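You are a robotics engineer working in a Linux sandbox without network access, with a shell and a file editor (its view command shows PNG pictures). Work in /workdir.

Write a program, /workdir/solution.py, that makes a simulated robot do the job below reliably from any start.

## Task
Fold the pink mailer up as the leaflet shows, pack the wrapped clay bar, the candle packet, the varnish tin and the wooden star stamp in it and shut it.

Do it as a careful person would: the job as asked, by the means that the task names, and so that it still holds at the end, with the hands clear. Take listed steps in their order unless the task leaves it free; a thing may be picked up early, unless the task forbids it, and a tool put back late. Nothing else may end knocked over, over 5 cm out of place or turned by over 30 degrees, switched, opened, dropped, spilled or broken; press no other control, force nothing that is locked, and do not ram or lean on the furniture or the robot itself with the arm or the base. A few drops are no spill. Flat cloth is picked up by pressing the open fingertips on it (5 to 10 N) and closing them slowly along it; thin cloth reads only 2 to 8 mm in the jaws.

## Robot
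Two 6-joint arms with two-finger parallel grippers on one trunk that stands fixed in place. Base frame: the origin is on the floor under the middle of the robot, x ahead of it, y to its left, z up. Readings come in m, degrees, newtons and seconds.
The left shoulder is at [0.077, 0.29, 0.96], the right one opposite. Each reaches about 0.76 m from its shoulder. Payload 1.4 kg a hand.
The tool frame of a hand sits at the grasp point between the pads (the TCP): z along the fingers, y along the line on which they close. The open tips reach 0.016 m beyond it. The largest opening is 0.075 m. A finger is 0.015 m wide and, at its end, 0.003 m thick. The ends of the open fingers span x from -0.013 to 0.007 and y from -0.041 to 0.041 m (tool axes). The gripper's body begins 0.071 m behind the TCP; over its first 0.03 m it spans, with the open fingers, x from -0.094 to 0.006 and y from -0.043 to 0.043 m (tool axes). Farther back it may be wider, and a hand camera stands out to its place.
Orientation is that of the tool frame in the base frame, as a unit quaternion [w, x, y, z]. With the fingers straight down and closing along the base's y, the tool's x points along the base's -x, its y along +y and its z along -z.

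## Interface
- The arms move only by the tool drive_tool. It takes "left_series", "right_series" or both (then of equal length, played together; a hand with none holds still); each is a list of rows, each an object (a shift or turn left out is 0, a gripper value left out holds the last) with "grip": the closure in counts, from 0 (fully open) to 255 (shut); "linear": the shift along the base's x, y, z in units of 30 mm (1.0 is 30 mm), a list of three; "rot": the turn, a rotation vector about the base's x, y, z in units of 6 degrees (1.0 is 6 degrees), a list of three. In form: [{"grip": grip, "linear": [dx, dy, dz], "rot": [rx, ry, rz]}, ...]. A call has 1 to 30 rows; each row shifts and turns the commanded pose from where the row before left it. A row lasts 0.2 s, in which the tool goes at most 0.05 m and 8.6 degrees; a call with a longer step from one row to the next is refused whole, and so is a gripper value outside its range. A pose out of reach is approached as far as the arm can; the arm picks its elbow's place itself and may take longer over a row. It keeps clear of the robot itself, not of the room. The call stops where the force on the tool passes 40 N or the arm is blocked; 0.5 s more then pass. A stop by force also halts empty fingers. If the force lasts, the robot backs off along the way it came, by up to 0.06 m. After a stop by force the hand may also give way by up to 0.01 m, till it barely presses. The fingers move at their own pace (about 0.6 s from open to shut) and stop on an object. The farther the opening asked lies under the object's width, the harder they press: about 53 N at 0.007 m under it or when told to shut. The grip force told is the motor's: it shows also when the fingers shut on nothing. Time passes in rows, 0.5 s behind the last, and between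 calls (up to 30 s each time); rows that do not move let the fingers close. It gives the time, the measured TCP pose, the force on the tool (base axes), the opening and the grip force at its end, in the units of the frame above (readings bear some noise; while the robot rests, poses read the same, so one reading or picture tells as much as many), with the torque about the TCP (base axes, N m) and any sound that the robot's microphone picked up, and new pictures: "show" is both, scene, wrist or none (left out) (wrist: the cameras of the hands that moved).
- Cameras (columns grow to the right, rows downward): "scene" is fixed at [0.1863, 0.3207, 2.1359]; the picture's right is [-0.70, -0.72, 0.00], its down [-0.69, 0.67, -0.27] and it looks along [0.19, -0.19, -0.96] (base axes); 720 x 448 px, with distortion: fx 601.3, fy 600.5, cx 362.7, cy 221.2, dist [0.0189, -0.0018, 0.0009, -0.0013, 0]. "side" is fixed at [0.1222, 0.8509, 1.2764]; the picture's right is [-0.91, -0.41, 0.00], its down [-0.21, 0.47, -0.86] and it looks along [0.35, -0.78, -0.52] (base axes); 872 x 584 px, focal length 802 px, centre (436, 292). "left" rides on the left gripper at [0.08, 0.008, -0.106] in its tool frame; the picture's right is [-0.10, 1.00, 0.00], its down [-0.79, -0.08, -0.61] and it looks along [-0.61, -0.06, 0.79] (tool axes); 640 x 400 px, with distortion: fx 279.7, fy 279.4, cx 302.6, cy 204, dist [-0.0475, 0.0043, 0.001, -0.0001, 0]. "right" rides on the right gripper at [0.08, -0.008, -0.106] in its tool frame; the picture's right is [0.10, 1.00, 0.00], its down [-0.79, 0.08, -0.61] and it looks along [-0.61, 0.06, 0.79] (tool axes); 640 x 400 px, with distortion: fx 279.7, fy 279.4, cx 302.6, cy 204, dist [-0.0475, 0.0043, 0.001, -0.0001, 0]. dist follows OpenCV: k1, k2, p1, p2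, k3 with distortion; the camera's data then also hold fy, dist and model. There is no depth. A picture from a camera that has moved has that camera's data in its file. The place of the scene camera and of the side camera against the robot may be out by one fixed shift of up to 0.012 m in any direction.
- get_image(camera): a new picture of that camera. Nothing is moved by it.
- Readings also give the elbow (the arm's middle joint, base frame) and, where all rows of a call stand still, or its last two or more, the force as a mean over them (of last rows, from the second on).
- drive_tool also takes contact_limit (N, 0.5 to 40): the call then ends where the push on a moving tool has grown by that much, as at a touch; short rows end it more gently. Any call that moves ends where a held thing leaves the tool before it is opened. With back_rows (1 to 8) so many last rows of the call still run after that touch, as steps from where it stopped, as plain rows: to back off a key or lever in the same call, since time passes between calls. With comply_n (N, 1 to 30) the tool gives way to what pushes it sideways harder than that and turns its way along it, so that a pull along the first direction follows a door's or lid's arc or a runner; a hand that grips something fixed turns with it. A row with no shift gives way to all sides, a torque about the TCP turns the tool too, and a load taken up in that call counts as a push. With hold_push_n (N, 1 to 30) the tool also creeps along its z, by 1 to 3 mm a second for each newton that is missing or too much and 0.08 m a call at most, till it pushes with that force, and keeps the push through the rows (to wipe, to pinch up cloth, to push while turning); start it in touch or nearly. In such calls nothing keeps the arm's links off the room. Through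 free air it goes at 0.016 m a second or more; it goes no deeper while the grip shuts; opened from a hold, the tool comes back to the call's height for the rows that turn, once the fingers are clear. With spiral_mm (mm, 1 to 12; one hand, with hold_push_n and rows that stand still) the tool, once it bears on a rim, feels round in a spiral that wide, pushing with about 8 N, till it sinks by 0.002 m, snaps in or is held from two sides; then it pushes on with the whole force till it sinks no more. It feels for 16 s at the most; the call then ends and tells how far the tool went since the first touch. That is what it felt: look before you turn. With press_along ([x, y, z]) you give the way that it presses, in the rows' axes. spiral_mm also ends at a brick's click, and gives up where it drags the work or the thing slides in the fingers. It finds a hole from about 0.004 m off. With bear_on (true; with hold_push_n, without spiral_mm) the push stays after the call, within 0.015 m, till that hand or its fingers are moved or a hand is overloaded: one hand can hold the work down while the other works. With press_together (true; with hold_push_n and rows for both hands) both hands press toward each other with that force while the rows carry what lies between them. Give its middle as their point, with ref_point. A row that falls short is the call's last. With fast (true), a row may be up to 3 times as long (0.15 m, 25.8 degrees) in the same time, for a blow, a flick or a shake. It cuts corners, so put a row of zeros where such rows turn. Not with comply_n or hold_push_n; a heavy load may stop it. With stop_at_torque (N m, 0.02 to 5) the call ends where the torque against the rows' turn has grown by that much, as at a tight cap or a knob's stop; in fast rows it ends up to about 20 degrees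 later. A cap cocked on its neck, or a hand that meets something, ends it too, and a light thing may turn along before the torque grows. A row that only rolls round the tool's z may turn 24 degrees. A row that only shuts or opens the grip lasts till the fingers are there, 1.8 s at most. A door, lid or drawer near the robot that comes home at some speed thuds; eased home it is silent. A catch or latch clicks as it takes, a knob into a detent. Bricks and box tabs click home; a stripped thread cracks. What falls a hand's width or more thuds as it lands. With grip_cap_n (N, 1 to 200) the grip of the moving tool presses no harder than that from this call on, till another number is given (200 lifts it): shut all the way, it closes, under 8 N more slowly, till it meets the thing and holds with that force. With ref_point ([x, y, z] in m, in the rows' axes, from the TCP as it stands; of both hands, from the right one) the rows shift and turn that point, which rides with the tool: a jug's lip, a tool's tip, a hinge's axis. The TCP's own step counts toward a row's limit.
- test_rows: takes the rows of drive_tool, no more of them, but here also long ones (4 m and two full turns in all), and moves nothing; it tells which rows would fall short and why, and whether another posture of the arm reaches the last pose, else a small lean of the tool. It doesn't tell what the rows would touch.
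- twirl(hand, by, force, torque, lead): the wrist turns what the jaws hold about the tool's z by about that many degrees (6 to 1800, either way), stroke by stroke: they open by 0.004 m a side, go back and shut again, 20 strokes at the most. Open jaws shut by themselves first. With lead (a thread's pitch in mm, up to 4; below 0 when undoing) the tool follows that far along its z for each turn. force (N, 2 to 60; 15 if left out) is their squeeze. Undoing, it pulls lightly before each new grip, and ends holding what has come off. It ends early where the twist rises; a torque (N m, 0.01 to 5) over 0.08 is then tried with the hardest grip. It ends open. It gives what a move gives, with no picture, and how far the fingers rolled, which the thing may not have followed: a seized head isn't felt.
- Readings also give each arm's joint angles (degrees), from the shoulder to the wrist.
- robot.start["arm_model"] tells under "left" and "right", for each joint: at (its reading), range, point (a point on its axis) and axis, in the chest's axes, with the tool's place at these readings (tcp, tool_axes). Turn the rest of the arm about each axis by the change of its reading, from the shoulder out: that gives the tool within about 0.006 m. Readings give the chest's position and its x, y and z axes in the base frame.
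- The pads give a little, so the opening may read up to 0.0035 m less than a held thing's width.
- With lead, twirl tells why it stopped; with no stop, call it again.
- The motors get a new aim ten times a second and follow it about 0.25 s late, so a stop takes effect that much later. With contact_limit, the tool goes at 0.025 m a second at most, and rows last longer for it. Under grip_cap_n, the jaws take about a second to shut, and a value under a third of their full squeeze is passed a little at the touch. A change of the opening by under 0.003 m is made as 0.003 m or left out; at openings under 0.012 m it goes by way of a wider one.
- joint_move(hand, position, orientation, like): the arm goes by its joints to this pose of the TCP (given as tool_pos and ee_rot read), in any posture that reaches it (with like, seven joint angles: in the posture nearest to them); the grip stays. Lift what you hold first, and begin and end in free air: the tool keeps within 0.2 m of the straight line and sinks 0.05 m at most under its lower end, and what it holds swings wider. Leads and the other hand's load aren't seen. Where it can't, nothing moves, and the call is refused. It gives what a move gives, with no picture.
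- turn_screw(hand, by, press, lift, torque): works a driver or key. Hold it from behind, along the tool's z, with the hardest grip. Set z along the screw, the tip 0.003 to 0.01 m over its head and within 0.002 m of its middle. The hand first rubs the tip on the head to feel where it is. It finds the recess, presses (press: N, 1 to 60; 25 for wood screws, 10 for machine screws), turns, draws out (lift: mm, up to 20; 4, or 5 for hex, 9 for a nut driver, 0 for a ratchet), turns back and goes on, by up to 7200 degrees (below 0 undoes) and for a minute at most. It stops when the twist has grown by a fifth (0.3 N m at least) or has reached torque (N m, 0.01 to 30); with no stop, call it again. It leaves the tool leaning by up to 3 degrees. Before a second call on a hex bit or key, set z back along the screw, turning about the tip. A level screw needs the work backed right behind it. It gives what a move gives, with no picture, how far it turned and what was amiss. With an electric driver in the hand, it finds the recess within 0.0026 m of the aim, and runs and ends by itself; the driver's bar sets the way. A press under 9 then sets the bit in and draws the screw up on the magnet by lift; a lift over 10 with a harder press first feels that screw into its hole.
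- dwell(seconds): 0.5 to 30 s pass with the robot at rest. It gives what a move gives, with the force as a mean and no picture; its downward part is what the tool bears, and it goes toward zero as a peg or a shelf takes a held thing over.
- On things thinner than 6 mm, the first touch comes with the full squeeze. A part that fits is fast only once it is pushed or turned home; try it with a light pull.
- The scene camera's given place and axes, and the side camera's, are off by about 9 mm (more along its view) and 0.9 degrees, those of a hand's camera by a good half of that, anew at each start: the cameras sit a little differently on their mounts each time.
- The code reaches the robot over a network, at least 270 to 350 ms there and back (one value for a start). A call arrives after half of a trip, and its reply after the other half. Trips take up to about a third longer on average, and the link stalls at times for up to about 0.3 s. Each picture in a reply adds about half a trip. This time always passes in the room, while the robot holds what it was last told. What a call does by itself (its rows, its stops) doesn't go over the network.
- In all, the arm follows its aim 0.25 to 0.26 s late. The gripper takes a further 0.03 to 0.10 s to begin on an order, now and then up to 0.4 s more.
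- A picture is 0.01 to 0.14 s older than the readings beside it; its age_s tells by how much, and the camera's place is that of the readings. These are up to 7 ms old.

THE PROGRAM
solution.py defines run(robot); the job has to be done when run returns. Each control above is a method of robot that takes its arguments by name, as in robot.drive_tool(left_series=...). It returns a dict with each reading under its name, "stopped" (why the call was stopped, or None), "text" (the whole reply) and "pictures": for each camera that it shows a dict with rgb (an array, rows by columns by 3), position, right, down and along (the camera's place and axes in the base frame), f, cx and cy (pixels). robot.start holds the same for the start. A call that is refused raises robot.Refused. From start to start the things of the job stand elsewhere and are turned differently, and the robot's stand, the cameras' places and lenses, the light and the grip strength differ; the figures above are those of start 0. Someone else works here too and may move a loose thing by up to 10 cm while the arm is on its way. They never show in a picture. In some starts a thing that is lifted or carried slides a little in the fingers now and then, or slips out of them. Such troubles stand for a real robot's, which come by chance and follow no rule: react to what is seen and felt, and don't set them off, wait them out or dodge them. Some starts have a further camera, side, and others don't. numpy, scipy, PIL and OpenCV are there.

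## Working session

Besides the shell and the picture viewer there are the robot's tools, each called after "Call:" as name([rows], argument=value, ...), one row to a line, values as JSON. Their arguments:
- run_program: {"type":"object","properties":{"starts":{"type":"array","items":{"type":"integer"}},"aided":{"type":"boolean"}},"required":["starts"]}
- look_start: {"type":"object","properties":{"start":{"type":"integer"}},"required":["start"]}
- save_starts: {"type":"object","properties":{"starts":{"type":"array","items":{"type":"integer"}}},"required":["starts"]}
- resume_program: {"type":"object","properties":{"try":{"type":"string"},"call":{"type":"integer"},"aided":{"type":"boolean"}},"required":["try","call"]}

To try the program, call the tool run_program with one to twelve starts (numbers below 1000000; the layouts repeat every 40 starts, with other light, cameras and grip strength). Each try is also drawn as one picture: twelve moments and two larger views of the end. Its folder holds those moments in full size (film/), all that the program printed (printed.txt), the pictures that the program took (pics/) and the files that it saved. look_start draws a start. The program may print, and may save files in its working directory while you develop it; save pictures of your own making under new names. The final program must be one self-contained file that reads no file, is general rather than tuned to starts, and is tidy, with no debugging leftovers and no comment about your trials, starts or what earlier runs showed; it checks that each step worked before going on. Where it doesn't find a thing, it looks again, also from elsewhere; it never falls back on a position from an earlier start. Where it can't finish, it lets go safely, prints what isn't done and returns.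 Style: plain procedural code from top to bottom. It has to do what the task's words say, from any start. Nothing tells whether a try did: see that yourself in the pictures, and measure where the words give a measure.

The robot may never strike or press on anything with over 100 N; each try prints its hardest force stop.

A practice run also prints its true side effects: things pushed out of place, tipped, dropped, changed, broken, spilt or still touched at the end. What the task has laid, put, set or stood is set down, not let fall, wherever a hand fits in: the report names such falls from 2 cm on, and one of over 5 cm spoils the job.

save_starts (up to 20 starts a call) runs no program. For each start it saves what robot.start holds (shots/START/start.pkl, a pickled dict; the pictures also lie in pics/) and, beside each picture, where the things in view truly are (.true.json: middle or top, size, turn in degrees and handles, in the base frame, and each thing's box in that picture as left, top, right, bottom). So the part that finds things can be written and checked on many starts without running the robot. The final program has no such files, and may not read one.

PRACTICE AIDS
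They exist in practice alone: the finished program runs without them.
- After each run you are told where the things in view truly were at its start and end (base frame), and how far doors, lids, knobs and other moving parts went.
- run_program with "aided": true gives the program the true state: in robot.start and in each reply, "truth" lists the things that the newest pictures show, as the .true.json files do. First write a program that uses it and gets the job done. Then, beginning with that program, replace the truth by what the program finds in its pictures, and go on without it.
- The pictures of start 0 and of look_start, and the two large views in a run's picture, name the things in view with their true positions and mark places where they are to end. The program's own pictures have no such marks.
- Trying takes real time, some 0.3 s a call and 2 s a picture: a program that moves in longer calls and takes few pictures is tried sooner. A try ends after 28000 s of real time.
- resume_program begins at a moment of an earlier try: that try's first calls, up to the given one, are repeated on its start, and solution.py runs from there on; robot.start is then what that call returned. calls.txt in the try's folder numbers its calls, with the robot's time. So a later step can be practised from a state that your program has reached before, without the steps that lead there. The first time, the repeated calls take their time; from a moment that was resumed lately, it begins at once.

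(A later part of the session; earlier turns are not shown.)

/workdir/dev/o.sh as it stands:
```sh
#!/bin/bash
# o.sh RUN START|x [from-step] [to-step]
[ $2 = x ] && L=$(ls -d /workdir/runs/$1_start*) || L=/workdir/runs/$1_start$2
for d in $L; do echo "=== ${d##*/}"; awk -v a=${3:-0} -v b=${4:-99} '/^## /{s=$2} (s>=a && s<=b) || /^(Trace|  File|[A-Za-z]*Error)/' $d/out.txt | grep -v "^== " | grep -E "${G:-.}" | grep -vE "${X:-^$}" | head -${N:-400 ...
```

Call:
run_program(starts=[289,329,255,262,278,260,253,254,273,287,281,267], aided=true)

```text
start 289: the program ran to its end; ended at 1314 s after 689 calls; force stops 2, the hardest at 40 N; side effects: none; picture: runs/104_start289/film.png
truly, at the start (base frame, m): pink mailer middle [0.398, -0.099, 0.741], turned -6.0 degrees; wrapped clay bar middle [0.494, 0.312, 0.749], turned 29.0 degrees; pink mailer inside top [0.399, -0.095, 0.743], turned -6.0 degrees; candle packet middle [0.519, 0.442, 0.749], turned 27.0 degrees; varnish tin middle [0.36, -0.276, 0.749], turned -77.0 degrees; wooden star stamp middle [0.628, -0.272, 0.749], turned -130.0 degrees; roller hand crank middle [0.394, 0.739, 0.761], turned -82.0 degrees; pink mailer left front ear middle [0.276, -0.172, 0.741], turned to -0.0 degrees (shut 90.0, open 0.0); pink mailer front wall middle [0.39, -0.184, 0.741], turned to 0.0 degrees (shut 90.0, open 0.0); pink mailer tuck flap middle [0.424, 0.151, 0.741], turned to -0.0 degrees (shut 90.0, open 0.0); pink mailer left lid wing middle [0.312, 0.082, 0.741], turned to 0.0 degrees (shut 90.0, open 0.0); roller side plate middle [0.51, 0.769, 0.758], turned -90.0 degrees; cheek rest middle [0.51, 0.765, 0.746], turned -90.0 degrees
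truly, at the end (base frame, m): pink mailer middle [0.416, -0.012, 0.741], turned -70.0 degrees; wrapped clay bar middle [0.424, 0.024, 0.752], turned 110.0 degrees; pink mailer inside top [0.42, -0.011, 0.743], turned -70.0 degrees; candle packet middle [0.386, 0.008, 0.752], turned 100.0 degrees; varnish tin middle [0.45, -0.046, 0.752], turned -12.0 degrees; wooden star stamp middle [0.404, -0.064, 0.752], turned -161.0 degrees
truly, parts that move: pink mailer left front ear turns from 90 (shut) to 0 (open) degrees: -0 at the start, -3.2 to 172 on the way, 89.5 at the end; pink mailer front wall turns from 90 (shut) to 0 (open) degrees: 0 at the start, 0 to 136.2 on the way, 89.4 at the end; pink mailer tuck flap turns from 90 (shut) to 0 (open) degrees: -0 at the start, -9.6 to 134.6 on the way, 88.1 at the end; pink mailer left lid wing turns from 90 (shut) to 0 (open) degrees: 0 at the start, 0 to 172 on the way, 103.3 at the end; pink mailer left back ear turns from 90 (shut) to 0 (open) degrees: 0 at the start, -7.2 to 150.9 on the way, 89.5 at the end; pink mailer left outer wall turns from 90 (shut) to 0 (open) degrees: -0 at the start, -0 to 90.4 on the way, 89.5 at the end; pink mailer back wall turns from 90 (shut) to 0 (open) degrees: -0 at the start, -0 to 141 on the way, 90.9 at the end; pink mailer left wall top turns from 90 (shut) to 0 (open) degrees: -0 at the start, -0 to 99.4 on the way, 88.2 at the end

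start 329: the program ran to its end; ended at 1287 s after 678 calls; force stops 0; side effects: none; picture: runs/104_start329/film.png
truly, at the start (base frame, m): pink mailer middle [0.398, -0.099, 0.741], turned -6.0 degrees; wrapped clay bar middle [0.494, 0.312, 0.749], turned 29.0 degrees; pink mailer inside top [0.399, -0.095, 0.743], turned -6.0 degrees; candle packet middle [0.519, 0.442, 0.749], turned 27.0 degrees; varnish tin middle [0.36, -0.276, 0.749], turned -77.0 degrees; wooden star stamp middle [0.628, -0.272, 0.749], turned -130.0 degrees; pink mailer left lid wing middle [0.312, 0.082, 0.741], turned to 0.0 degrees (shut 90.0, open 0.0); pink mailer left outer wall middle [0.276, -0.087, 0.741], turned to -0.0 degrees (shut 90.0, open 0.0); pink mailer left front ear middle [0.276, -0.172, 0.741], turned to -0.0 degrees (shut 90.0, open 0.0); pink mailer left wall top middle [0.243, -0.083, 0.741], turned to -0.0 degrees (shut 90.0, open 0.0); pink mailer left inner wall middle [0.211, -0.08, 0.741], turned to -0.0 degrees (shut 90.0, open 0.0); pink mailer front wall middle [0.39, -0.184, 0.741], turned to 0.0 degrees (shut 90.0, open 0.0); pink mailer lid middle [0.415, 0.071, 0.741], turned to -0.0 degrees (shut 90.0, open 0.0); pink mailer tuck flap middle [0.424, 0.151, 0.741], turned to -0.0 degrees (shut 90.0, open 0.0); pink mailer left back ear middle [0.293, -0.003, 0.741], turned to 0.0 degrees (shut 90.0, open 0.0); pink mailer back wall middle [0.407, -0.013, 0.741], turned to -0.0 degrees (shut 90.0, open 0.0)
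truly, at the end (base frame, m): pink mailer middle [0.413, -0.012, 0.741], turned -69.0 degrees; wrapped clay bar middle [0.419, 0.024, 0.752], turned 111.0 degrees; pink mailer inside top [0.416, -0.011, 0.743], turned -69.0 degrees; candle packet middle [0.377, 0.006, 0.752], turned 102.0 degrees; varnish tin middle [0.448, -0.044, 0.752], turned -12.0 degrees; wooden star stamp middle [0.398, -0.063, 0.752], turned -69.0 degrees
truly, parts that move: pink mailer left lid wing turns from 90 (shut) to 0 (open) degrees: 0 at the start, 0 to 172 on the way, 103.1 at the end; pink mailer left outer wall turns from 90 (shut) to 0 (open) degrees: -0 at the start, -0 to 90.4 on the way, 89.5 at the end; pink mailer left front ear turns from 90 (shut) to 0 (open) degrees: -0 at the start, -12.2 to 172 on the way, 89.5 at the end; pink mailer left wall top turns from 90 (shut) to 0 (open) degrees: -0 at the start, -0.1 to 99.5 on the way, 88.8 at the end; pink mailer left inner wall turns from 90 (shut) to 0 (open) degrees: -0 at the start, -0 to 109.2 on the way, 90.5 at the end; pink mailer front wall turns from 90 (shut) to 0 (open) degrees: 0 at the start, -0.4 to 140.7 on the way, 89.4 at the end; pink mailer lid turns from 90 (shut) to 0 (open) degrees: -0 at the start, -60.9 to 91.5 on the way, 91.5 at the end; pink mailer tuck flap turns from 90 (shut) to 0 (open) degrees: -0 at the start, -3.8 to 133 on the way, 88.1 at the end

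start 255: the program ran to its end; ended at 1276 s after 636 calls; force stops 1, the hardest at 40 N; side effects: none; picture: runs/104_start255/film.png
truly, at the start (base frame, m): pink mailer middle [0.39, -0.274, 0.741], turned 24.0 degrees; wrapped clay bar middle [0.324, 0.112, 0.749], turned 21.0 degrees; pink mailer inside top [0.388, -0.271, 0.743], turned 24.0 degrees; candle packet middle [0.575, 0.046, 0.749], turned 67.0 degrees; varnish tin middle [0.375, -0.479, 0.749], turned -137.0 degrees; wooden star stamp middle [0.279, -0.484, 0.749], turned -40.0 degrees; pink mailer tuck flap middle [0.289, -0.044, 0.741], turned to -0.0 degrees (shut 90.0, open 0.0); pink mailer lid middle [0.321, -0.118, 0.741], turned to -0.0 degrees (shut 90.0, open 0.0); pink mailer left front ear middle [0.319, -0.398, 0.741], turned to -0.0 degrees (shut 90.0, open 0.0); pink mailer left wall top middle [0.247, -0.337, 0.741], turned to -0.0 degrees (shut 90.0, open 0.0); pink mailer left outer wall middle [0.277, -0.324, 0.741], turned to -0.0 degrees (shut 90.0, open 0.0); pink mailer left inner wall middle [0.218, -0.35, 0.741], turned to 0.0 degrees (shut 90.0, open 0.0); pink mailer right lid wing middle [0.416, -0.076, 0.741], turned to 0.0 degrees (shut 90.0, open 0.0); pink mailer left lid wing middle [0.226, -0.159, 0.741], turned to 0.0 degrees (shut 90.0, open 0.0); pink mailer front wall middle [0.424, -0.353, 0.741], turned to 0.0 degrees (shut 90.0, open 0.0); pink mailer left back ear middle [0.251, -0.243, 0.741], turned to 0.0 degrees (shut 90.0, open 0.0)
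truly, at the end (base frame, m): pink mailer middle [0.429, -0.01, 0.741], turned -70.0 degrees; wrapped clay bar middle [0.438, 0.028, 0.752], turned 110.0 degrees; pink mailer inside top [0.433, -0.009, 0.743], turned -70.0 degrees; candle packet middle [0.392, 0.011, 0.752], turned 110.0 degrees; varnish tin middle [0.467, -0.04, 0.752], turned -82.0 degrees; wooden star stamp middle [0.416, -0.06, 0.752], turned 20.0 degrees; roller side plate middle [0.51, 0.569, 0.758], turned -90.0 degrees
truly, parts that move: pink mailer tuck flap turns from 90 (shut) to 0 (open) degrees: -0 at the start, -4.2 to 134.7 on the way, 88.1 at the end; pink mailer lid turns from 90 (shut) to 0 (open) degrees: -0 at the start, -60.5 to 91.5 on the way, 91.5 at the end; pink mailer left front ear turns from 90 (shut) to 0 (open) degrees: -0 at the start, -10.9 to 169.9 on the way, 89.5 at the end; pink mailer left wall top turns from 90 (shut) to 0 (open) degrees: -0 at the start, -0 to 99.6 on the way, 88 at the end; pink mailer left outer wall turns from 90 (shut) to 0 (open) degrees: -0 at the start, -0 to 90.4 on the way, 89.5 at the end; pink mailer left inner wall turns from 90 (shut) to 0 (open) degrees: 0 at the start, 0 to 109.8 on the way, 91.3 at the end; pink mailer right lid wing turns from 90 (shut) to 0 (open) degrees: 0 at the start, 0 to 172 on the way, 100.2 at the end; pink mailer left lid wing turns from 90 (shut) to 0 (open) degrees: 0 at the start, 0 to 172 on the way, 103.2 at the end

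start 262: the program ran to its end; ended at 1335 s after 665 calls; force stops 0; side effects: none; picture: runs/104_start262/film.png
truly, at the start (base frame, m): pink mailer middle [0.428, 0.029, 0.741], turned -97.0 degrees; wrapped clay bar middle [0.529, 0.364, 0.749], turned -45.0 degrees; pink mailer inside top [0.432, 0.029, 0.743], turned -97.0 degrees; candle packet middle [0.503, 0.287, 0.749], turned -161.0 degrees; varnish tin middle [0.566, -0.176, 0.749], turned 106.0 degrees; wooden star stamp middle [0.494, -0.242, 0.749], turned 118.0 degrees; pink mailer left inner wall middle [0.451, 0.216, 0.741], turned to 0.0 degrees (shut 90.0, open 0.0); pink mailer right inner wall middle [0.404, -0.158, 0.741], turned to 0.0 degrees (shut 90.0, open 0.0); pink mailer left front ear middle [0.358, 0.154, 0.741], turned to -0.0 degrees (shut 90.0, open 0.0); roller hand crank middle [0.494, 0.738, 0.761], turned -82.0 degrees; pink mailer left wall top middle [0.447, 0.184, 0.741], turned to 0.0 degrees (shut 90.0, open 0.0); pink mailer right wall top middle [0.408, -0.126, 0.741], turned to 0.0 degrees (shut 90.0, open 0.0)
truly, at the end (base frame, m): pink mailer middle [0.434, -0.008, 0.741], turned -70.0 degrees; wrapped clay bar middle [0.444, 0.031, 0.752], turned -68.0 degrees; pink mailer inside top [0.438, -0.007, 0.743], turned -70.0 degrees; candle packet middle [0.4, 0.014, 0.752], turned -70.0 degrees; varnish tin middle [0.471, -0.041, 0.752], turned 153.0 degrees; wooden star stamp middle [0.421, -0.058, 0.752], turned -161.0 degrees; roller hand crank middle [0.494, 0.738, 0.761], turned -82.0 degrees
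truly, parts that move: pink mailer left inner wall turns from 90 (shut) to 0 (open) degrees: 0 at the start, 0 to 110.4 on the way, 91.6 at the end; pink mailer right inner wall turns from 90 (shut) to 0 (open) degrees: 0 at the start, 0 to 107.5 on the way, 90.6 at the end; pink mailer left front ear turns from 90 (shut) to 0 (open) degrees: -0 at the start, -18.7 to 172 on the way, 89.5 at the end; pink mailer left wall top turns from 90 (shut) to 0 (open) degrees: 0 at the start, 0 to 99.2 on the way, 87.7 at the end; pink mailer right wall top turns from 90 (shut) to 0 (open) degrees: 0 at the start, 0 to 98.8 on the way, 88.7 at the end; pink mailer left outer wall turns from 90 (shut) to 0 (open) degrees: -0 at the start, -0 to 90.4 on the way, 89.5 at the end; pink mailer front wall turns from 90 (shut) to 0 (open) degrees: 0 at the start, -0.1 to 143.3 on the way, 89.4 at the end; pink mailer back wall turns from 90 (shut) to 0 (open) degrees: -0 at the start, -0 to 141.3 on the way, 90.9 at the end

start 278: the program ran to its end; ended at 1298 s after 681 calls; force stops 0; side effects: none; picture: runs/104_start278/film.png
truly, at the start (base frame, m): pink mailer middle [0.467, -0.057, 0.741], turned 180.0 degrees; wrapped clay bar middle [0.369, 0.179, 0.749], turned -84.0 degrees; pink mailer inside top [0.467, -0.061, 0.743], turned 180.0 degrees; candle packet middle [0.451, 0.111, 0.749], turned 16.0 degrees; varnish tin middle [0.54, -0.389, 0.749], turned 165.0 degrees; wooden star stamp middle [0.454, -0.382, 0.749], turned -24.0 degrees; roller hand crank middle [0.494, 0.588, 0.761], turned -82.0 degrees; pink mailer tuck flap middle [0.466, -0.309, 0.741], turned to -0.0 degrees (shut 90.0, open 0.0); pink mailer right lid wing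 middle [0.363, -0.228, 0.741], turned to 0.0 degrees (shut 90.0, open 0.0); roller side plate middle [0.61, 0.619, 0.758], turned -90.0 degrees; cheek rest middle [0.61, 0.615, 0.746], turned -90.0 degrees; pink mailer lid middle [0.467, -0.228, 0.741], turned to -0.0 degrees (shut 90.0, open 0.0)
truly, at the end (base frame, m): pink mailer middle [0.414, 0.003, 0.741], turned -69.0 degrees; wrapped clay bar middle [0.424, 0.038, 0.752], turned 110.0 degrees; pink mailer inside top [0.418, 0.005, 0.743], turned -69.0 degrees; candle packet middle [0.376, 0.022, 0.752], turned 110.0 degrees; varnish tin middle [0.446, -0.032, 0.752], turned -118.0 degrees; wooden star stamp middle [0.403, -0.048, 0.752], turned 19.0 degrees; roller hand crank middle [0.494, 0.588, 0.761], turned -82.0 degrees
truly, parts that move: pink mailer tuck flap turns from 90 (shut) to 0 (open) degrees: -0 at the start, -4.5 to 132.1 on the way, 88.1 at the end; pink mailer right lid wing turns from 90 (shut) to 0 (open) degrees: 0 at the start, 0 to 172 on the way, 99.7 at the end; pink mailer lid turns from 90 (shut) to 0 (open) degrees: -0 at the start, -59 to 91.5 on the way, 91.5 at the end; pink mailer right back ear turns from 90 (shut) to 0 (open) degrees: 0 at the start, -5.8 to 148 on the way, 89.5 at the end; pink mailer right outer wall turns from 90 (shut) to 0 (open) degrees: -0 at the start, -0 to 90.4 on the way, 89.5 at the end; pink mailer right wall top turns from 90 (shut) to 0 (open) degrees: -0 at the start, -0 to 99.5 on the way, 88.6 at the end; pink mailer back wall turns from 90 (shut) to 0 (open) degrees: -0 at the start, -0 to 140.1 on the way, 90.9 at the end; pink mailer right inner wall turns from 90 (shut) to 0 (open) degrees: -0 at the start, -0 to 109.4 on the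 way, 90.7 at the end

start 260: the program ran to its end; ended at 942 s after 477 calls; force stops 0; side effects: none; picture: runs/104_start260/film.png
truly, at the start (base frame, m): pink mailer middle [0.416, -0.089, 0.741], turned -99.0 degrees; wrapped clay bar middle [0.344, 0.26, 0.749], turned -151.0 degrees; pink mailer inside top [0.42, -0.09, 0.743], turned -99.0 degrees; candle packet middle [0.558, 0.123, 0.749], turned -131.0 degrees; varnish tin middle [0.432, -0.368, 0.749], turned -175.0 degrees; wooden star stamp middle [0.506, -0.332, 0.749], turned 168.0 degrees; pink mailer right inner wall middle [0.387, -0.275, 0.741], turned to 0.0 degrees (shut 90.0, open 0.0); pink mailer right wall top middle [0.392, -0.243, 0.741], turned to 0.0 degrees (shut 90.0, open 0.0); pink mailer left front ear middle [0.351, 0.038, 0.741], turned to -0.0 degrees (shut 90.0, open 0.0); pink mailer right outer wall middle [0.397, -0.21, 0.741], turned to -0.0 degrees (shut 90.0, open 0.0); pink mailer right front ear middle [0.315, -0.189, 0.741], turned to -0.0 degrees (shut 90.0, open 0.0); pink mailer left inner wall middle [0.446, 0.097, 0.741], turned to 0.0 degrees (shut 90.0, open 0.0); pink mailer left wall top middle [0.441, 0.065, 0.741], turned to 0.0 degrees (shut 90.0, open 0.0); pink mailer right back ear middle [0.482, -0.216, 0.741], turned to 0.0 degrees (shut 90.0, open 0.0); pink mailer left outer wall middle [0.436, 0.033, 0.741], turned to -0.0 degrees (shut 90.0, open 0.0); pink mailer front wall middle [0.332, -0.076, 0.741], turned to 0.0 degrees (shut 90.0, open 0.0)
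truly, at the end (base frame, m): pink mailer middle [0.44, -0.001, 0.741], turned -88.0 degrees; wrapped clay bar middle [0.413, 0.386, 0.749], turned -120.0 degrees; pink mailer inside top [0.444, -0.001, 0.743], turned -88.0 degrees; candle packet middle [0.528, 0.37, 0.749], turned -36.0 degrees; varnish tin middle [0.418, -0.396, 0.749], turned -133.0 degrees; wooden star stamp middle [0.516, -0.355, 0.749], turned -142.0 degrees; roller hand crank middle [0.444, 0.638, 0.761], turned -82.0 degrees; pink mailer right inner wall middle [0.446, -0.189, 0.742], turned to -0.1 degrees (shut 90.0, open 0.0); pink mailer left inner wall middle [0.435, 0.187, 0.742], turned to 0.0 degrees (shut 90.0, open 0.0); roller side plate middle [0.56, 0.669, 0.758], turned -90.0 degrees; cheek rest middle [0.56, 0.665, 0.746], turned -90.0 degrees; pink mailer right front ear middle [0.379, -0.117, 0.769], turned to -6.4 degrees (shut 90.0, open 0.0); pink mailer right wall top middle [0.445, -0.157, 0.742], turned to -0.1 degrees (shut 90.0, open 0.0); pink mailer left wall top middle [0.435, 0.155, 0.742], turned to 0.0 degrees (shut 90.0, open 0.0)
truly, parts that move: pink mailer right inner wall turns from 90 (shut) to 0 (open) degrees: 0 at the start, -0.1 to 0 on the way, -0.1 at the end; pink mailer right wall top turns from 90 (shut) to 0 (open) degrees: 0 at the start, -0.1 to 0 on the way, -0.1 at the end; pink mailer left front ear turns from 90 (shut) to 0 (open) degrees: -0 at the start, -20.1 to 172 on the way, 102.7 at the end; pink mailer right outer wall turns from 90 (shut) to 0 (open) degrees: -0 at the start, -0 to 0.9 on the way, 0.1 at the end; pink mailer right front ear turns from 90 (shut) to 0 (open) degrees: -0 at the start, -20.1 to 0.1 on the way,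 -6.4 at the end; pink mailer left inner wall turns from 90 (shut) to 0 (open) degrees: 0 at the start, 0 to 0.1 on the way, 0 at the end; pink mailer left wall top turns from 90 (shut) to 0 (open) degrees: 0 at the start, 0 to 0.1 on the way, 0 at the end; pink mailer right back ear turns from 90 (shut) to 0 (open) degrees: 0 at the start, 0 to 1.1 on the way, 0.8 at the end

start 253: the program ran to its end; ended at 1340 s after 680 calls; force stops 1, the hardest at 40 N; side effects: none; picture: runs/104_start253/film.png
truly, at the start (base frame, m): pink mailer middle [0.466, -0.103, 0.741], turned -84.0 degrees; wrapped clay bar middle [0.591, 0.197, 0.749], turned 14.0 degrees; pink mailer inside top [0.47, -0.103, 0.743], turned -84.0 degrees; candle packet middle [0.428, 0.214, 0.749], turned 76.0 degrees; varnish tin middle [0.506, -0.365, 0.749], turned 58.0 degrees; wooden star stamp middle [0.551, -0.446, 0.749], turned -12.0 degrees; pink mailer left front ear middle [0.37, 0.003, 0.741], turned to -0.0 degrees (shut 90.0, open 0.0); pink mailer front wall middle [0.381, -0.112, 0.741], turned to 0.0 degrees (shut 90.0, open 0.0); pink mailer left wall top middle [0.45, 0.052, 0.741], turned to 0.0 degrees (shut 90.0, open 0.0); pink mailer left outer wall middle [0.454, 0.019, 0.741], turned to -0.0 degrees (shut 90.0, open 0.0); pink mailer left inner wall middle [0.447, 0.084, 0.741], turned to 0.0 degrees (shut 90.0, open 0.0); pink mailer left back ear middle [0.539, 0.02, 0.741], turned to 0.0 degrees (shut 90.0, open 0.0); pink mailer right front ear middle [0.393, -0.226, 0.741], turned to -0.0 degrees (shut 90.0, open 0.0); pink mailer back wall middle [0.552, -0.094, 0.741], turned to -0.0 degrees (shut 90.0, open 0.0); pink mailer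 right outer wall middle [0.478, -0.225, 0.741], turned to -0.0 degrees (shut 90.0, open 0.0); pink mailer right inner wall middle [0.485, -0.29, 0.741], turned to 0.0 degrees (shut 90.0, open 0.0)
truly, at the end (base frame, m): pink mailer middle [0.429, 0.009, 0.741], turned -68.0 degrees; wrapped clay bar middle [0.439, 0.048, 0.752], turned 113.0 degrees; pink mailer inside top [0.432, 0.01, 0.743], turned -68.0 degrees; candle packet middle [0.396, 0.029, 0.752], turned 106.0 degrees; varnish tin middle [0.467, -0.021, 0.752], turned 133.0 degrees; wooden star stamp middle [0.419, -0.039, 0.752], turned 21.0 degrees; roller hand crank middle [0.544, 0.638, 0.761], turned -82.0 degrees
truly, parts that move: pink mailer left front ear turns from 90 (shut) to 0 (open) degrees: -0 at the start, -4.6 to 172 on the way, 89.5 at the end; pink mailer front wall turns from 90 (shut) to 0 (open) degrees: 0 at the start, -0.1 to 137 on the way, 89.4 at the end; pink mailer left wall top turns from 90 (shut) to 0 (open) degrees: 0 at the start, 0 to 99.4 on the way, 88.4 at the end; pink mailer left outer wall turns from 90 (shut) to 0 (open) degrees: -0 at the start, -0.2 to 90.4 on the way, 89.5 at the end; pink mailer left inner wall turns from 90 (shut) to 0 (open) degrees: 0 at the start, 0 to 111.5 on the way, 90.9 at the end; pink mailer left back ear turns from 90 (shut) to 0 (open) degrees: 0 at the start, -3.3 to 146.1 on the way, 89.5 at the end; pink mailer right front ear turns from 90 (shut) to 0 (open) degrees: -0 at the start, -4.6 to 172 on the way, 89.5 at the end; pink mailer back wall turns from 90 (shut) to 0 (open) degrees: -0 at the start, -0 to 141.7 on the way, 90.9 at the end

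start 254: the program ran to its end; ended at 1306 s after 655 calls; force stops 0; side effects: none; picture: runs/104_start254/film.png
truly, at the start (base frame, m): pink mailer middle [0.384, 0.127, 0.741], turned -173.0 degrees; wrapped clay bar middle [0.264, 0.26, 0.749], turned -75.0 degrees; pink mailer inside top [0.385, 0.123, 0.743], turned -173.0 degrees; candle packet middle [0.317, 0.373, 0.749], turned 96.0 degrees; varnish tin middle [0.326, -0.214, 0.749], turned -162.0 degrees; wooden star stamp middle [0.247, -0.155, 0.749], turned -35.0 degrees; pink mailer right lid wing middle [0.302, -0.056, 0.741], turned to 0.0 degrees (shut 90.0, open 0.0); pink mailer right back ear middle [0.28, 0.029, 0.741], turned to 0.0 degrees (shut 90.0, open 0.0); pink mailer front wall middle [0.374, 0.212, 0.741], turned to 0.0 degrees (shut 90.0, open 0.0); pink mailer lid middle [0.405, -0.042, 0.741], turned to -0.0 degrees (shut 90.0, open 0.0); pink mailer right outer wall middle [0.262, 0.112, 0.741], turned to -0.0 degrees (shut 90.0, open 0.0); pink mailer right wall top middle [0.229, 0.108, 0.741], turned to -0.0 degrees (shut 90.0, open 0.0); pink mailer back wall middle [0.394, 0.041, 0.741], turned to -0.0 degrees (shut 90.0, open 0.0); pink mailer right inner wall middle [0.197, 0.104, 0.741], turned to -0.0 degrees (shut 90.0, open 0.0); pink mailer left front ear middle [0.488, 0.225, 0.741], turned to -0.0 degrees (shut 90.0, open 0.0); pink mailer right front ear middle [0.26, 0.197, 0.741], turned to -0.0 degrees (shut 90.0, open 0.0)
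truly, at the end (base frame, m): pink mailer middle [0.426, 0.0, 0.741], turned -70.0 degrees; wrapped clay bar middle [0.433, 0.037, 0.752], turned 112.0 degrees; pink mailer inside top [0.43, 0.002, 0.743], turned -70.0 degrees; candle packet middle [0.393, 0.021, 0.752], turned 107.0 degrees; varnish tin middle [0.461, -0.034, 0.752], turned -114.0 degrees; wooden star stamp middle [0.413, -0.051, 0.752], turned 20.0 degrees
truly, parts that move: pink mailer right lid wing turns from 90 (shut) to 0 (open) degrees: 0 at the start, 0 to 172 on the way, 100 at the end; pink mailer right back ear turns from 90 (shut) to 0 (open) degrees: 0 at the start, -7 to 149.9 on the way, 89.5 at the end; pink mailer front wall turns from 90 (shut) to 0 (open) degrees: 0 at the start, 0 to 144.4 on the way, 89.4 at the end; pink mailer lid turns from 90 (shut) to 0 (open) degrees: -0 at the start, -61.2 to 91.5 on the way, 91.4 at the end; pink mailer right outer wall turns from 90 (shut) to 0 (open) degrees: -0 at the start, -0 to 90.4 on the way, 89.5 at the end; pink mailer right wall top turns from 90 (shut) to 0 (open) degrees: -0 at the start, -0 to 99.5 on the way, 88.3 at the end; pink mailer back wall turns from 90 (shut) to 0 (open) degrees: -0 at the start, -0 to 141.1 on the way, 90.9 at the end; pink mailer right inner wall turns from 90 (shut) to 0 (open) degrees: -0 at the start, -0 to 108.7 on the way, 91 at the end

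start 273: the program ran to its end; ended at 1325 s after 679 calls; force stops 1, the hardest at 40 N; side effects: none; picture: runs/104_start273/film.png
truly, at the start (base frame, m): pink mailer middle [0.293, -0.08, 0.741], turned -114.0 degrees; wrapped clay bar middle [0.501, 0.096, 0.749], turned 178.0 degrees; pink mailer inside top [0.297, -0.082, 0.743], turned -114.0 degrees; candle packet middle [0.234, 0.137, 0.749], turned 53.0 degrees; varnish tin middle [0.434, -0.481, 0.749], turned -30.0 degrees; wooden star stamp middle [0.277, -0.452, 0.749], turned 58.0 degrees; pink mailer left front ear middle [0.262, 0.059, 0.741], turned to -0.0 degrees (shut 90.0, open 0.0); pink mailer left outer wall middle [0.343, 0.033, 0.741], turned to -0.0 degrees (shut 90.0, open 0.0); pink mailer right lid wing middle [0.408, -0.244, 0.741], turned to 0.0 degrees (shut 90.0, open 0.0); pink mailer left wall top middle [0.356, 0.063, 0.741], turned to 0.0 degrees (shut 90.0, open 0.0); pink mailer front wall middle [0.215, -0.046, 0.741], turned to 0.0 degrees (shut 90.0, open 0.0); pink mailer right back ear middle [0.325, -0.219, 0.741], turned to 0.0 degrees (shut 90.0, open 0.0); pink mailer left inner wall middle [0.369, 0.092, 0.741], turned to 0.0 degrees (shut 90.0, open 0.0); pink mailer left back ear middle [0.417, -0.009, 0.741], turned to 0.0 degrees (shut 90.0, open 0.0); pink mailer right inner wall middle [0.218, -0.252, 0.741], turned to 0.0 degrees (shut 90.0, open 0.0); pink mailer right wall top middle [0.231, -0.223, 0.741], turned to 0.0 degrees (shut 90.0, open 0.0)
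truly, at the end (base frame, m): pink mailer middle [0.426, -0.009, 0.741], turned -70.0 degrees; wrapped clay bar middle [0.434, 0.027, 0.752], turned -69.0 degrees; pink mailer inside top [0.43, -0.008, 0.743], turned -70.0 degrees; candle packet middle [0.393, 0.011, 0.752], turned -73.0 degrees; varnish tin middle [0.455, -0.045, 0.752], turned 20.0 degrees; wooden star stamp middle [0.41, -0.061, 0.752], turned -159.0 degrees; roller hand crank middle [0.344, 0.539, 0.761], turned -82.0 degrees; roller side plate middle [0.46, 0.569, 0.758], turned -90.0 degrees; cheek rest middle [0.46, 0.565, 0.746], turned -90.0 degrees
truly, parts that move: pink mailer left front ear turns from 90 (shut) to 0 (open) degrees: -0 at the start, -16.6 to 172 on the way, 89.5 at the end; pink mailer left outer wall turns from 90 (shut) to 0 (open) degrees: -0 at the start, -0 to 90.4 on the way, 89.5 at the end; pink mailer right lid wing turns from 90 (shut) to 0 (open) degrees: 0 at the start, 0 to 172 on the way, 99.8 at the end; pink mailer left wall top turns from 90 (shut) to 0 (open) degrees: 0 at the start, 0 to 99.3 on the way, 88.2 at the end; pink mailer front wall turns from 90 (shut) to 0 (open) degrees: 0 at the start, 0 to 142.9 on the way, 89.4 at the end; pink mailer right back ear turns from 90 (shut) to 0 (open) degrees: 0 at the start, -8 to 152.9 on the way, 89.5 at the end; pink mailer left inner wall turns from 90 (shut) to 0 (open) degrees: 0 at the start, 0 to 111.2 on the way, 91.1 at the end; pink mailer left back ear turns from 90 (shut) to 0 (open) degrees: 0 at the start, -1.5 to 148.9 on the way, 89.5 at the end

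start 287: the program ran to its end; ended at 1298 s after 673 calls; force stops 0; side effects: none; picture: runs/104_start287/film.png
truly, at the start (base frame, m): pink mailer middle [0.463, -0.025, 0.741], turned -67.0 degrees; wrapped clay bar middle [0.423, 0.234, 0.749], turned -115.0 degrees; pink mailer inside top [0.467, -0.024, 0.743], turned -67.0 degrees; candle packet middle [0.564, 0.243, 0.749], turned -63.0 degrees; varnish tin middle [0.596, -0.267, 0.749], turned 80.0 degrees; wooden star stamp middle [0.538, -0.339, 0.749], turned 146.0 degrees; pink mailer left inner wall middle [0.39, 0.148, 0.741], turned to 0.0 degrees (shut 90.0, open 0.0); pink mailer left wall top middle [0.403, 0.119, 0.741], turned to 0.0 degrees (shut 90.0, open 0.0); pink mailer left outer wall middle [0.416, 0.088, 0.741], turned to -0.0 degrees (shut 90.0, open 0.0); pink mailer left front ear middle [0.341, 0.048, 0.741], turned to -0.0 degrees (shut 90.0, open 0.0); pink mailer left back ear middle [0.497, 0.113, 0.741], turned to 0.0 degrees (shut 90.0, open 0.0); pink mailer front wall middle [0.384, -0.058, 0.741], turned to 0.0 degrees (shut 90.0, open 0.0); pink mailer left lid wing middle [0.581, 0.137, 0.741], turned to 0.0 degrees (shut 90.0, open 0.0); pink mailer back wall middle [0.543, 0.008, 0.741], turned to -0.0 degrees (shut 90.0, open 0.0); pink mailer lid middle [0.62, 0.041, 0.741], turned to -0.0 degrees (shut 90.0, open 0.0); pink mailer right front ear middle [0.43, -0.164, 0.741], turned to -0.0 degrees (shut 90.0, open 0.0)
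truly, at the end (base frame, m): pink mailer middle [0.425, 0.008, 0.741], turned -68.0 degrees; wrapped clay bar middle [0.433, 0.045, 0.752], turned -68.0 degrees; pink mailer inside top [0.429, 0.01, 0.743], turned -68.0 degrees; candle packet middle [0.39, 0.025, 0.752], turned 109.0 degrees; varnish tin middle [0.462, -0.023, 0.752], turned 147.0 degrees; wooden star stamp middle [0.413, -0.042, 0.752], turned -158.0 degrees
truly, parts that move: pink mailer left inner wall turns from 90 (shut) to 0 (open) degrees: 0 at the start, 0 to 109.2 on the way, 90.4 at the end; pink mailer left wall top turns from 90 (shut) to 0 (open) degrees: 0 at the start, 0 to 99.2 on the way, 88.9 at the end; pink mailer left outer wall turns from 90 (shut) to 0 (open) degrees: -0 at the start, -0.1 to 90.4 on the way, 89.5 at the end; pink mailer left front ear turns from 90 (shut) to 0 (open) degrees: -0 at the start, -9.2 to 172 on the way, 89.5 at the end; pink mailer left back ear turns from 90 (shut) to 0 (open) degrees: 0 at the start, -8.7 to 148.2 on the way, 89.5 at the end; pink mailer front wall turns from 90 (shut) to 0 (open) degrees: 0 at the start, 0 to 139.3 on the way, 89.4 at the end; pink mailer left lid wing turns from 90 (shut) to 0 (open) degrees: 0 at the start, 0 to 172 on the way, 103.3 at the end; pink mailer back wall turns from 90 (shut) to 0 (open) degrees: -0 at the start, -0 to 141.9 on the way, 90.9 at the end

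start 281: the program ran to its end; ended at 1308 s after 679 calls; force stops 1, the hardest at 40 N; side effects: none; picture: runs/104_start281/film.png
truly, at the start (base frame, m): pink mailer middle [0.382, -0.031, 0.741], turned -111.0 degrees; wrapped clay bar middle [0.3, 0.255, 0.749], turned -34.0 degrees; pink mailer inside top [0.386, -0.033, 0.743], turned -111.0 degrees; candle packet middle [0.47, 0.27, 0.749], turned -3.0 degrees; varnish tin middle [0.443, -0.276, 0.749], turned -22.0 degrees; wooden star stamp middle [0.429, -0.359, 0.749], turned 30.0 degrees; pink mailer right wall top middle [0.325, -0.176, 0.741], turned to 0.0 degrees (shut 90.0, open 0.0); pink mailer right inner wall middle [0.314, -0.206, 0.741], turned to 0.0 degrees (shut 90.0, open 0.0); pink mailer right outer wall middle [0.337, -0.146, 0.741], turned to -0.0 degrees (shut 90.0, open 0.0); pink mailer right back ear middle [0.419, -0.169, 0.741], turned to 0.0 degrees (shut 90.0, open 0.0); pink mailer right front ear middle [0.261, -0.107, 0.741], turned to -0.0 degrees (shut 90.0, open 0.0); pink mailer left front ear middle [0.345, 0.107, 0.741], turned to -0.0 degrees (shut 90.0, open 0.0); pink mailer right lid wing middle [0.504, -0.19, 0.741], turned to 0.0 degrees (shut 90.0, open 0.0); pink mailer back wall middle [0.462, -0.063, 0.741], turned to -0.0 degrees (shut 90.0, open 0.0); pink mailer front wall middle [0.302, 0.0, 0.741], turned to 0.0 degrees (shut 90.0, open 0.0); pink mailer left outer wall middle [0.427, 0.083, 0.741], turned to -0.0 degrees (shut 90.0, open 0.0)
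truly, at the end (base frame, m): pink mailer middle [0.421, 0.004, 0.741], turned -68.0 degrees; wrapped clay bar middle [0.426, 0.039, 0.752], turned 113.0 degrees; pink mailer inside top [0.424, 0.005, 0.743], turned -68.0 degrees; candle packet middle [0.389, 0.024, 0.752], turned 105.0 degrees; varnish tin middle [0.454, -0.032, 0.752], turned 37.0 degrees; wooden star stamp middle [0.409, -0.05, 0.752], turned 22.0 degrees; roller hand crank middle [0.394, 0.689, 0.761], turned -82.0 degrees; roller side plate middle [0.51, 0.719, 0.758], turned -90.0 degrees
truly, parts that move: pink mailer right wall top turns from 90 (shut) to 0 (open) degrees: 0 at the start, 0 to 99.5 on the way, 89.4 at the end; pink mailer right inner wall turns from 90 (shut) to 0 (open) degrees: 0 at the start, 0 to 109.3 on the way, 89.9 at the end; pink mailer right outer wall turns from 90 (shut) to 0 (open) degrees: -0 at the start, -0 to 90.4 on the way, 89.5 at the end; pink mailer right back ear turns from 90 (shut) to 0 (open) degrees: 0 at the start, -5 to 149.1 on the way, 89.5 at the end; pink mailer right front ear turns from 90 (shut) to 0 (open) degrees: -0 at the start, -10.6 to 172 on the way, 89.5 at the end; pink mailer left front ear turns from 90 (shut) to 0 (open) degrees: -0 at the start, -10.6 to 172 on the way, 89.5 at the end; pink mailer right lid wing turns from 90 (shut) to 0 (open) degrees: 0 at the start, 0 to 172 on the way, 99.8 at the end; pink mailer back wall turns from 90 (shut) to 0 (open) degrees: -0 at the start, -0 to 139.7 on the way, 90.9 at the end

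start 267: the program ran to its end; ended at 1247 s after 641 calls; force stops 0; side effects: none; picture: runs/104_start267/film.png
truly, at the start (base frame, m): pink mailer middle [0.395, -0.177, 0.741], turned -56.0 degrees; wrapped clay bar middle [0.448, 0.209, 0.749], turned -82.0 degrees; pink mailer inside top [0.399, -0.174, 0.743], turned -56.0 degrees; candle packet middle [0.365, 0.207, 0.749], turned 179.0 degrees; varnish tin middle [0.542, -0.438, 0.749], turned 87.0 degrees; wooden star stamp middle [0.317, -0.491, 0.749], turned -43.0 degrees; pink mailer left inner wall middle [0.29, -0.021, 0.741], turned to 0.0 degrees (shut 90.0, open 0.0); pink mailer left wall top middle [0.308, -0.047, 0.741], turned to 0.0 degrees (shut 90.0, open 0.0); pink mailer left outer wall middle [0.326, -0.075, 0.741], turned to -0.0 degrees (shut 90.0, open 0.0); pink mailer left back ear middle [0.401, -0.034, 0.741], turned to 0.0 degrees (shut 90.0, open 0.0); pink mailer left front ear middle [0.261, -0.129, 0.741], turned to -0.0 degrees (shut 90.0, open 0.0); pink mailer right front ear middle [0.39, -0.319, 0.741], turned to -0.0 degrees (shut 90.0, open 0.0); pink mailer front wall middle [0.324, -0.225, 0.741], turned to 0.0 degrees (shut 90.0, open 0.0); pink mailer right outer wall middle [0.464, -0.278, 0.741], turned to -0.0 degrees (shut 90.0, open 0.0); pink mailer left lid wing middle [0.479, 0.005, 0.741], turned to 0.0 degrees (shut 90.0, open 0.0); pink mailer right wall top middle [0.483, -0.306, 0.741], turned to 0.0 degrees (shut 90.0, open 0.0)
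truly, at the end (base frame, m): pink mailer middle [0.437, 0.006, 0.741], turned -69.0 degrees; wrapped clay bar middle [0.447, 0.042, 0.752], turned 111.0 degrees; pink mailer inside top [0.441, 0.008, 0.743], turned -69.0 degrees; candle packet middle [0.405, 0.026, 0.752], turned -72.0 degrees; varnish tin middle [0.477, -0.027, 0.752], turned 123.0 degrees; wooden star stamp middle [0.425, -0.044, 0.752], turned 21.0 degrees; roller hand crank middle [0.444, 0.588, 0.761], turned -82.0 degrees; roller side plate middle [0.56, 0.619, 0.758], turned -90.0 degrees; cheek rest middle [0.56, 0.615, 0.746], turned -90.0 degrees
truly, parts that move: pink mailer left inner wall turns from 90 (shut) to 0 (open) degrees: 0 at the start, 0 to 106 on the way, 90.4 at the end; pink mailer left wall top turns from 90 (shut) to 0 (open) degrees: 0 at the start, 0 to 99.4 on the way, 88.9 at the end; pink mailer left outer wall turns from 90 (shut) to 0 (open) degrees: -0 at the start, -0 to 90.4 on the way, 89.5 at the end; pink mailer left back ear turns from 90 (shut) to 0 (open) degrees: 0 at the start, -2.4 to 148 on the way, 89.5 at the end; pink mailer left front ear turns from 90 (shut) to 0 (open) degrees: -0 at the start, -6.9 to 172 on the way, 89.5 at the end; pink mailer right front ear turns from 90 (shut) to 0 (open) degrees: -0 at the start, -6.9 to 172 on the way, 89.5 at the end; pink mailer front wall turns from 90 (shut) to 0 (open) degrees: 0 at the start, -1.7 to 138.2 on the way, 89.4 at the end; pink mailer right outer wall turns from 90 (shut) to 0 (open) degrees: -0 at the start, -0 to 90.4 on the way, 89.5 at the end
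```

```bash
cd /workdir; G="Setback|   at|Not done|folded, packed|   ! .*stopped|Trace|Error" W=170 dev/o.sh 104 x; sed -n '/^## 6/,$p' runs/104_start260/out.txt | cut -c1-260
```

```text
=== 104_start253
 ! 125 drive_tool stopped in row 19 (right hand): the force on the tool passed its limit at 40 N 
 ! 642 drive_tool stopped in row 3 (right hand): the held thing left the tool
The mailer is folded, packed and shut.
=== 104_start254
 ! 620 drive_tool stopped in row 4 (right hand): the held thing left the tool
 ! 628 drive_tool stopped in row 4 (right hand): the held thing left the tool
The mailer is folded, packed and shut.
=== 104_start255
 ! 109 drive_tool stopped in row 28 (left hand): the force on the tool passed its limit at 40 N 
The mailer is folded, packed and shut.
=== 104_start260
Setback: the jaws have missed the candle packet
 at clear_away:2217>park:1384>pick_up:1324
Setback: the left ears have not stayed
 at fold_ears:1834
Setback: the left ears have not stayed
 at fold_ears:1834
Setback: the left ears have not stayed
 at fold_ears:1834
Setback: the left ears have not stayed
 at fold_ears:1834
Setback: the left ears have not stayed
 at fold_ears:1834
Not done: fold the left ears in; bend the left flap up; fold the right ears in; bend the right flap up; roll and lock the left wall; roll and lock the right wall; pack th
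=== 104_start262
 ! 632 drive_tool stopped in row 4 (right hand): the held thing left the tool
The mailer is folded, packed and shut.
=== 104_start267
 ! 604 drive_tool stopped in row 4 (right hand): the held thing left the tool
The mailer is folded, packed and shut.
=== 104_start273
 ! 115 drive_tool stopped in row 24 (left hand): the force on the tool passed its limit at 40 N 
Setback: the candle packet has slipped out of the jaws
 at pack:2242>put_in:1404>carry:1340
 ! 642 drive_tool stopped in row 4 (right hand): the held thing left the tool
The mailer is folded, packed and shut.
=== 104_start278
Setback: the jaws have missed the clay bar
 at clear_away:2217>park:1384>pick_up:1324
The mailer is folded, packed and shut.
=== 104_start281
 ! 214 drive_tool stopped in row 5 (left hand): the force on the tool passed its limit at 40 N 
 ! 427 drive_tool stopped in row 6 (right hand): the held thing left the tool
 ! 653 drive_tool stopped in row 3 (right hand): the held thing left the tool
The mailer is folded, packed and shut.
=== 104_start287
The mailer is folded, packed and shut.
=== 104_start289
 ! 110 drive_tool stopped in row 6 (right hand): the arm was blocked
Setback: the jaws have missed the star stamp
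 at clear_away:2217>park:1384>pick_up:1324
 ! 119 drive_tool stopped in row 11 (right hand): the arm was blocked
 ! 225 drive_tool stopped in row 3 (right hand): the force on the tool passed its limit at 40 N 
 ! 396 drive_tool stopped in row 6 (right hand): the held thing left the tool
 ! 404 drive_tool heard: click, click stopped in row 10 (right hand): the force on the tool passed its limit at 40 N 
The mailer is folded, packed and shut.
=== 104_start329
Setback: a pose that the job needs is out of reach
 at clear_away:2217>park:1385>carry:1338><genexpr>:255>leg_length:234>plan_leg:228
 ! 122 drive_tool stopped in row 11 (right hand): the arm was blocked
The mailer is folded, packed and shut.
## 6 raise_long_walls
[243] seat |r [ 44 252   4] e[ 0 -2  0] F[ 0 -4 -9] w50.3 | 
[245] top |r [ 38 249  29] e[ 2  1 -2] F[ 3 -3  6] w50.3 | dM[0 0 0] t0 B=3 LID=4
[249] pinch lid |r [  1 184  94] e[ 1  5 -1] F[-2 -3 -1] w2.2 | 
[251] back |r [  1  21 159] e[  1 -17   3] F[-1 -5 -6] w2.6 |l [-22 -29   0] e[ 4 -4 -5] F[ -1   2 -20] w0.0 | dM[ 2  2 -2] t0 B=104 LID=-6 TK=-7
[256] tilt |r [ -1 199  59] e[-1 -2 -1] F[1 2 2] w2.2 | dM[-3  5 -2] t24 B=43
[258] pinch front wall |l [ -3 -62  53] e[-3 -2  0] F[-2  3  0] w2.2 | 
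[261] front |r [  2 192  69] e[ 2 -1 -1] F[1 0 3] w2.2 |l [ -1 -54   6] e[-1 -8 -4] F[ 3  2 -3] w2.2 | dM[-3  9 -1] t0 F=144 B=30 LID=-8 TK=-3 LFE=-20 RFE=-20
[264] back |r [ 11  45 145] e[11 24 15] F[ -7  -6 -31] w2.2 |l [  3 -77  11] e[  3 -18  -4] F[-1  3 -9] w2.2 | dM[-8 25 -1] t0 F=84 LID=99 LFE=-7 RFE=-7
[272] inspect v15 err[-0.3  0.6 -0.5] LID-78 {B=76 LID=-28 F=77} || [ 433.9   69.8 -176.6] F=79 LID=50 LFE=-7 RFE=-7
== 07 call 273 clock 535 cpu 38
## 7 fold_ears left
[275] unmoved -807 [ 2.5 -0.4  0. ]
[277] pinch front wall |l [-52 -59  29] e[-3  0  4] F[ 0  1 -3] w2.2 | 
[287] unmoved 3023 [-7.  4.  0.]
[289] pinch front wall |r [ 49 -60  24] e[-1 -1 -1] F[-1  0 -4] w2.2 | 
[297] inspect v16 err[-2.4  1.  -0.2] B+49 {} || [422.2  -2.1 -89.6] F=80 B=20 LFE=-7 RFE=-7
[301] ear |l [-55 -49  32] e[ 3 -7  3] F[ 2 -2 -4] w0.0 | dM[-1 -1  0] t0 F=81 B=20 LFE=172 RFE=-7
[307] ear |l [-60  65  38] e[-2 10  5] F[ 6  7 -8] w0.0 | dM[-2 -1  0] t0 F=81 B=23 LID=47 LFE=93 LBE=22 RFE=-7
[313] inspect v17 err[-2.6 -0.5 -0.4] B+29 {LFE=92 LBE=17} || [420.1  -3.  -89.6] F=81 B=23 LFE=93 RFE=-7
Setback: the left ears have not stayed
   at fold_ears:1834
[314] setback |l [-138  -72  169] e[-1  2  1] F[ 0  0 -1] w75.1 |r [ 50 -61  21] e[ 3 -9 -4] F[ 1 -1 -9] w2.2 | dM[ 0 -3  0] t0 F=81 B=23 LFE=93 RFE=-7
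[326] inspect v18 err[-0.6 -1.3 -0.1] B+58 LBE-29 LID-74 {B=81 LFE=91 LBE=-7} || [420.1  -4.  -89.6] F=79 B=23 LID=47 LFE=93 LBE=22
[329] unmoved -296 [-1.6 -2.6  0. ]
[331] pinch front wall |r [ 51 -58  26] e[1 1 1] F[ 0  0 -2] w2.2 | 
[336] inspect v19 err[-2.5  1.5 -0.3] B+58 {} || [420.1  -5.  -89.6] F=81 B=22 LFE=93 RFE=-7
[340] ear |l [-57 -48  32] e[ 1 -6  2] F[ 3 -2 -4] w0.0 | dM[-1 -2  0] t0 F=81 LFE=172 LBE=22 RFE=-7
[346] ear |l [-61  63  35] e[-3  8  2] F[ 5  6 -7] w0.0 | dM[-1 -2  0] t0 F=81 B=22 LID=47 LFE=98 LBE=23 RFE=-7
[352] inspect v20 err[-2.   0.1  0. ] LFE-6 B+30 {LFE=92 LBE=13} || [420.1  -5.  -89.6] F=81 B=22 LFE=98 RFE=-7
Setback: the left ears have not stayed
   at fold_ears:1834
[353] setback |l [-138  -74  167] e[-1  1 -1] F[0 0 1] w75.1 |r [ 52 -62  21] e[ 2 -7 -4] F[  0   1 -14] w2.2 | dM[ 0 -2  0] t0 F=81 B=22 LFE=98 RFE=-7
[365] inspect v21 err[-1.1 -1.3  0. ] B+59 LFE-6 LBE-28 LID-75 {B=81 LFE=92 LBE=-5} || [420.1  -5.  -89.6] F=79 B=22 LID=47 LFE=98 LBE=23
[368] unmoved -442 [-1.  -1.6  0. ]
[370] pinch front wall |r [ 51 -58  25] e[0 1 0] F[ 0 -1 -1] w2.2 | 
[374] inspect v22 err[-1.8  0.2 -0.3] B+59 LFE-6 {} || [419.1  -4.  -89.6] F=81 B=22 LFE=98 RFE=-7
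[378] ear |l [-57 -48  32] e[ 1 -7  3] F[ 2 -2 -4] w0.0 | dM[ 0 -2  0] t0 F=81 LFE=172 LBE=23 RFE=-6
[384] ear |l [-61  63  36] e[-3  8  3] F[ 5  6 -7] w0.0 | dM[-1 -2  0] t0 F=81 B=22 LID=47 LFE=101 LBE=23 RFE=-6
[390] inspect v23 err[-2.3  0.4 -0.1] LFE-9 B+30 {LFE=92 LBE=4} || [419.1  -5.  -89.6] F=81 B=22 LFE=101 RFE=-6
Setback: the left ears have not stayed
   at fold_ears:1834
[391] setback |l [-139  -74  168] e[-3  0  0] F[ 0 -1  2] w75.1 |r [ 54 -61  19] e[ 3 -8 -6] F[  1   0 -11] w2.2 | dM[ 0 -2  0] t0 F=81 B=22 LFE=101 RFE=-6
[403] inspect v24 err[-1.   0.2  0. ] B+58 LFE-9 LBE-30 LID-74 {B=80 LFE=92 LBE=-7} || [419.1  -5.  -89.6] F=79 B=22 LID=47 LFE=101 LBE=23
[406] unmoved -211 [-0.2 -3.2  0. ]
[408] pinch front wall |r [ 51 -58  26] e[0 1 0] F[ 0  0 -1] w2.2 | 
[413] inspect v25 err[-1.2  1.3 -0. ] B+58 LFE-9 {} || [419.1  -4.  -89.6] F=81 B=21 LFE=101 RFE=-6
[417] ear |l [-56 -49  31] e[ 2 -7  2] F[ 2 -2 -4] w0.0 | dM[-1 -1  0] t0 F=81 LFE=172 LBE=23 RFE=-6
[423] ear |l [-60  62  35] e[-2  7  1] F[ 4  4 -5] w0.0 | dM[-1 -1  0] t0 F=81 B=21 LID=47 LFE=102 LBE=23 RFE=-6
[430] inspect v26 err[-2.  -0.   0.1] LFE-10 B+30 {LFE=92 LBE=-1} || [419.1  -4.  -89.6] F=81 B=21 LFE=102 RFE=-6
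Setback: the left ears have not stayed
   at fold_ears:1834
[431] setback |l [-138  -74  167] e[-1  0 -1] F[0 0 2] w74.7 |r [ 51 -62  20] e[ 1 -7 -6] F[  0   1 -13] w2.2 | dM[ 0 -2  0] t0 F=81 B=21 LFE=102 RFE=-6
[443] inspect v27 err[-1.4 -2.4  0.2] B+57 LFE-10 LBE-29 LID-73 {B=78 LFE=92 LBE=-6} || [419.1  -4.  -89.6] F=79 B=21 LID=47 LFE=102 LBE=23
[446] unmoved 4 [ 0.2 -1.6  0. ]
[448] pinch front wall |r [ 50 -59  25] e[0 0 0] F[0 0 0] w2.2 | 
[453] inspect v28 err[-1.5  1.  -0.8] B+58 LFE-10 {} || [416.1  -4.  -88.6] F=81 B=21 LFE=102 RFE=-6
[457] ear |l [-57 -48  30] e[ 1 -7  1] F[ 2 -2 -4] w0.0 | dM[-1 -1 -1] t0 F=81 LFE=172 LBE=23 RFE=-6
[463] ear |l [-61  63  35] e[-3  7  2] F[ 5  6 -7] w0.0 | dM[-1 -1 -1] t0 F=81 B=21 LID=47 LFE=103 LBE=23 RFE=-6
[469] inspect v29 err[-1.8  0.1 -0.6] LFE-11 B+30 {LFE=92 LBE=-2} || [416.1  -4.  -88.6] F=81 B=21 LFE=103 RFE=-6
Setback: the left ears have not stayed
   at fold_ears:1834
[470] setback |l [-138  -73  167] e[-1  0 -1] F[0 0 3] w74.7 |r [ 53 -62  20] e[ 1 -7 -5] F[  0   1 -13] w2.2 | dM[ 0 -2 -1] t0 F=81 B=21 LFE=103 RFE=-6
Not done: fold the left ears in; bend the left flap up; fold the right ears in; bend the right flap up; roll and lock the left wall; roll and lock the right wall; pack the clay bar; pack the candle packet; pack the varnish tin; pack the star stamp; see that al
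[477] END | dM[ 0 -2 -1] t0 RFE=-6
clock 941.5 cpu 52.409019652
```

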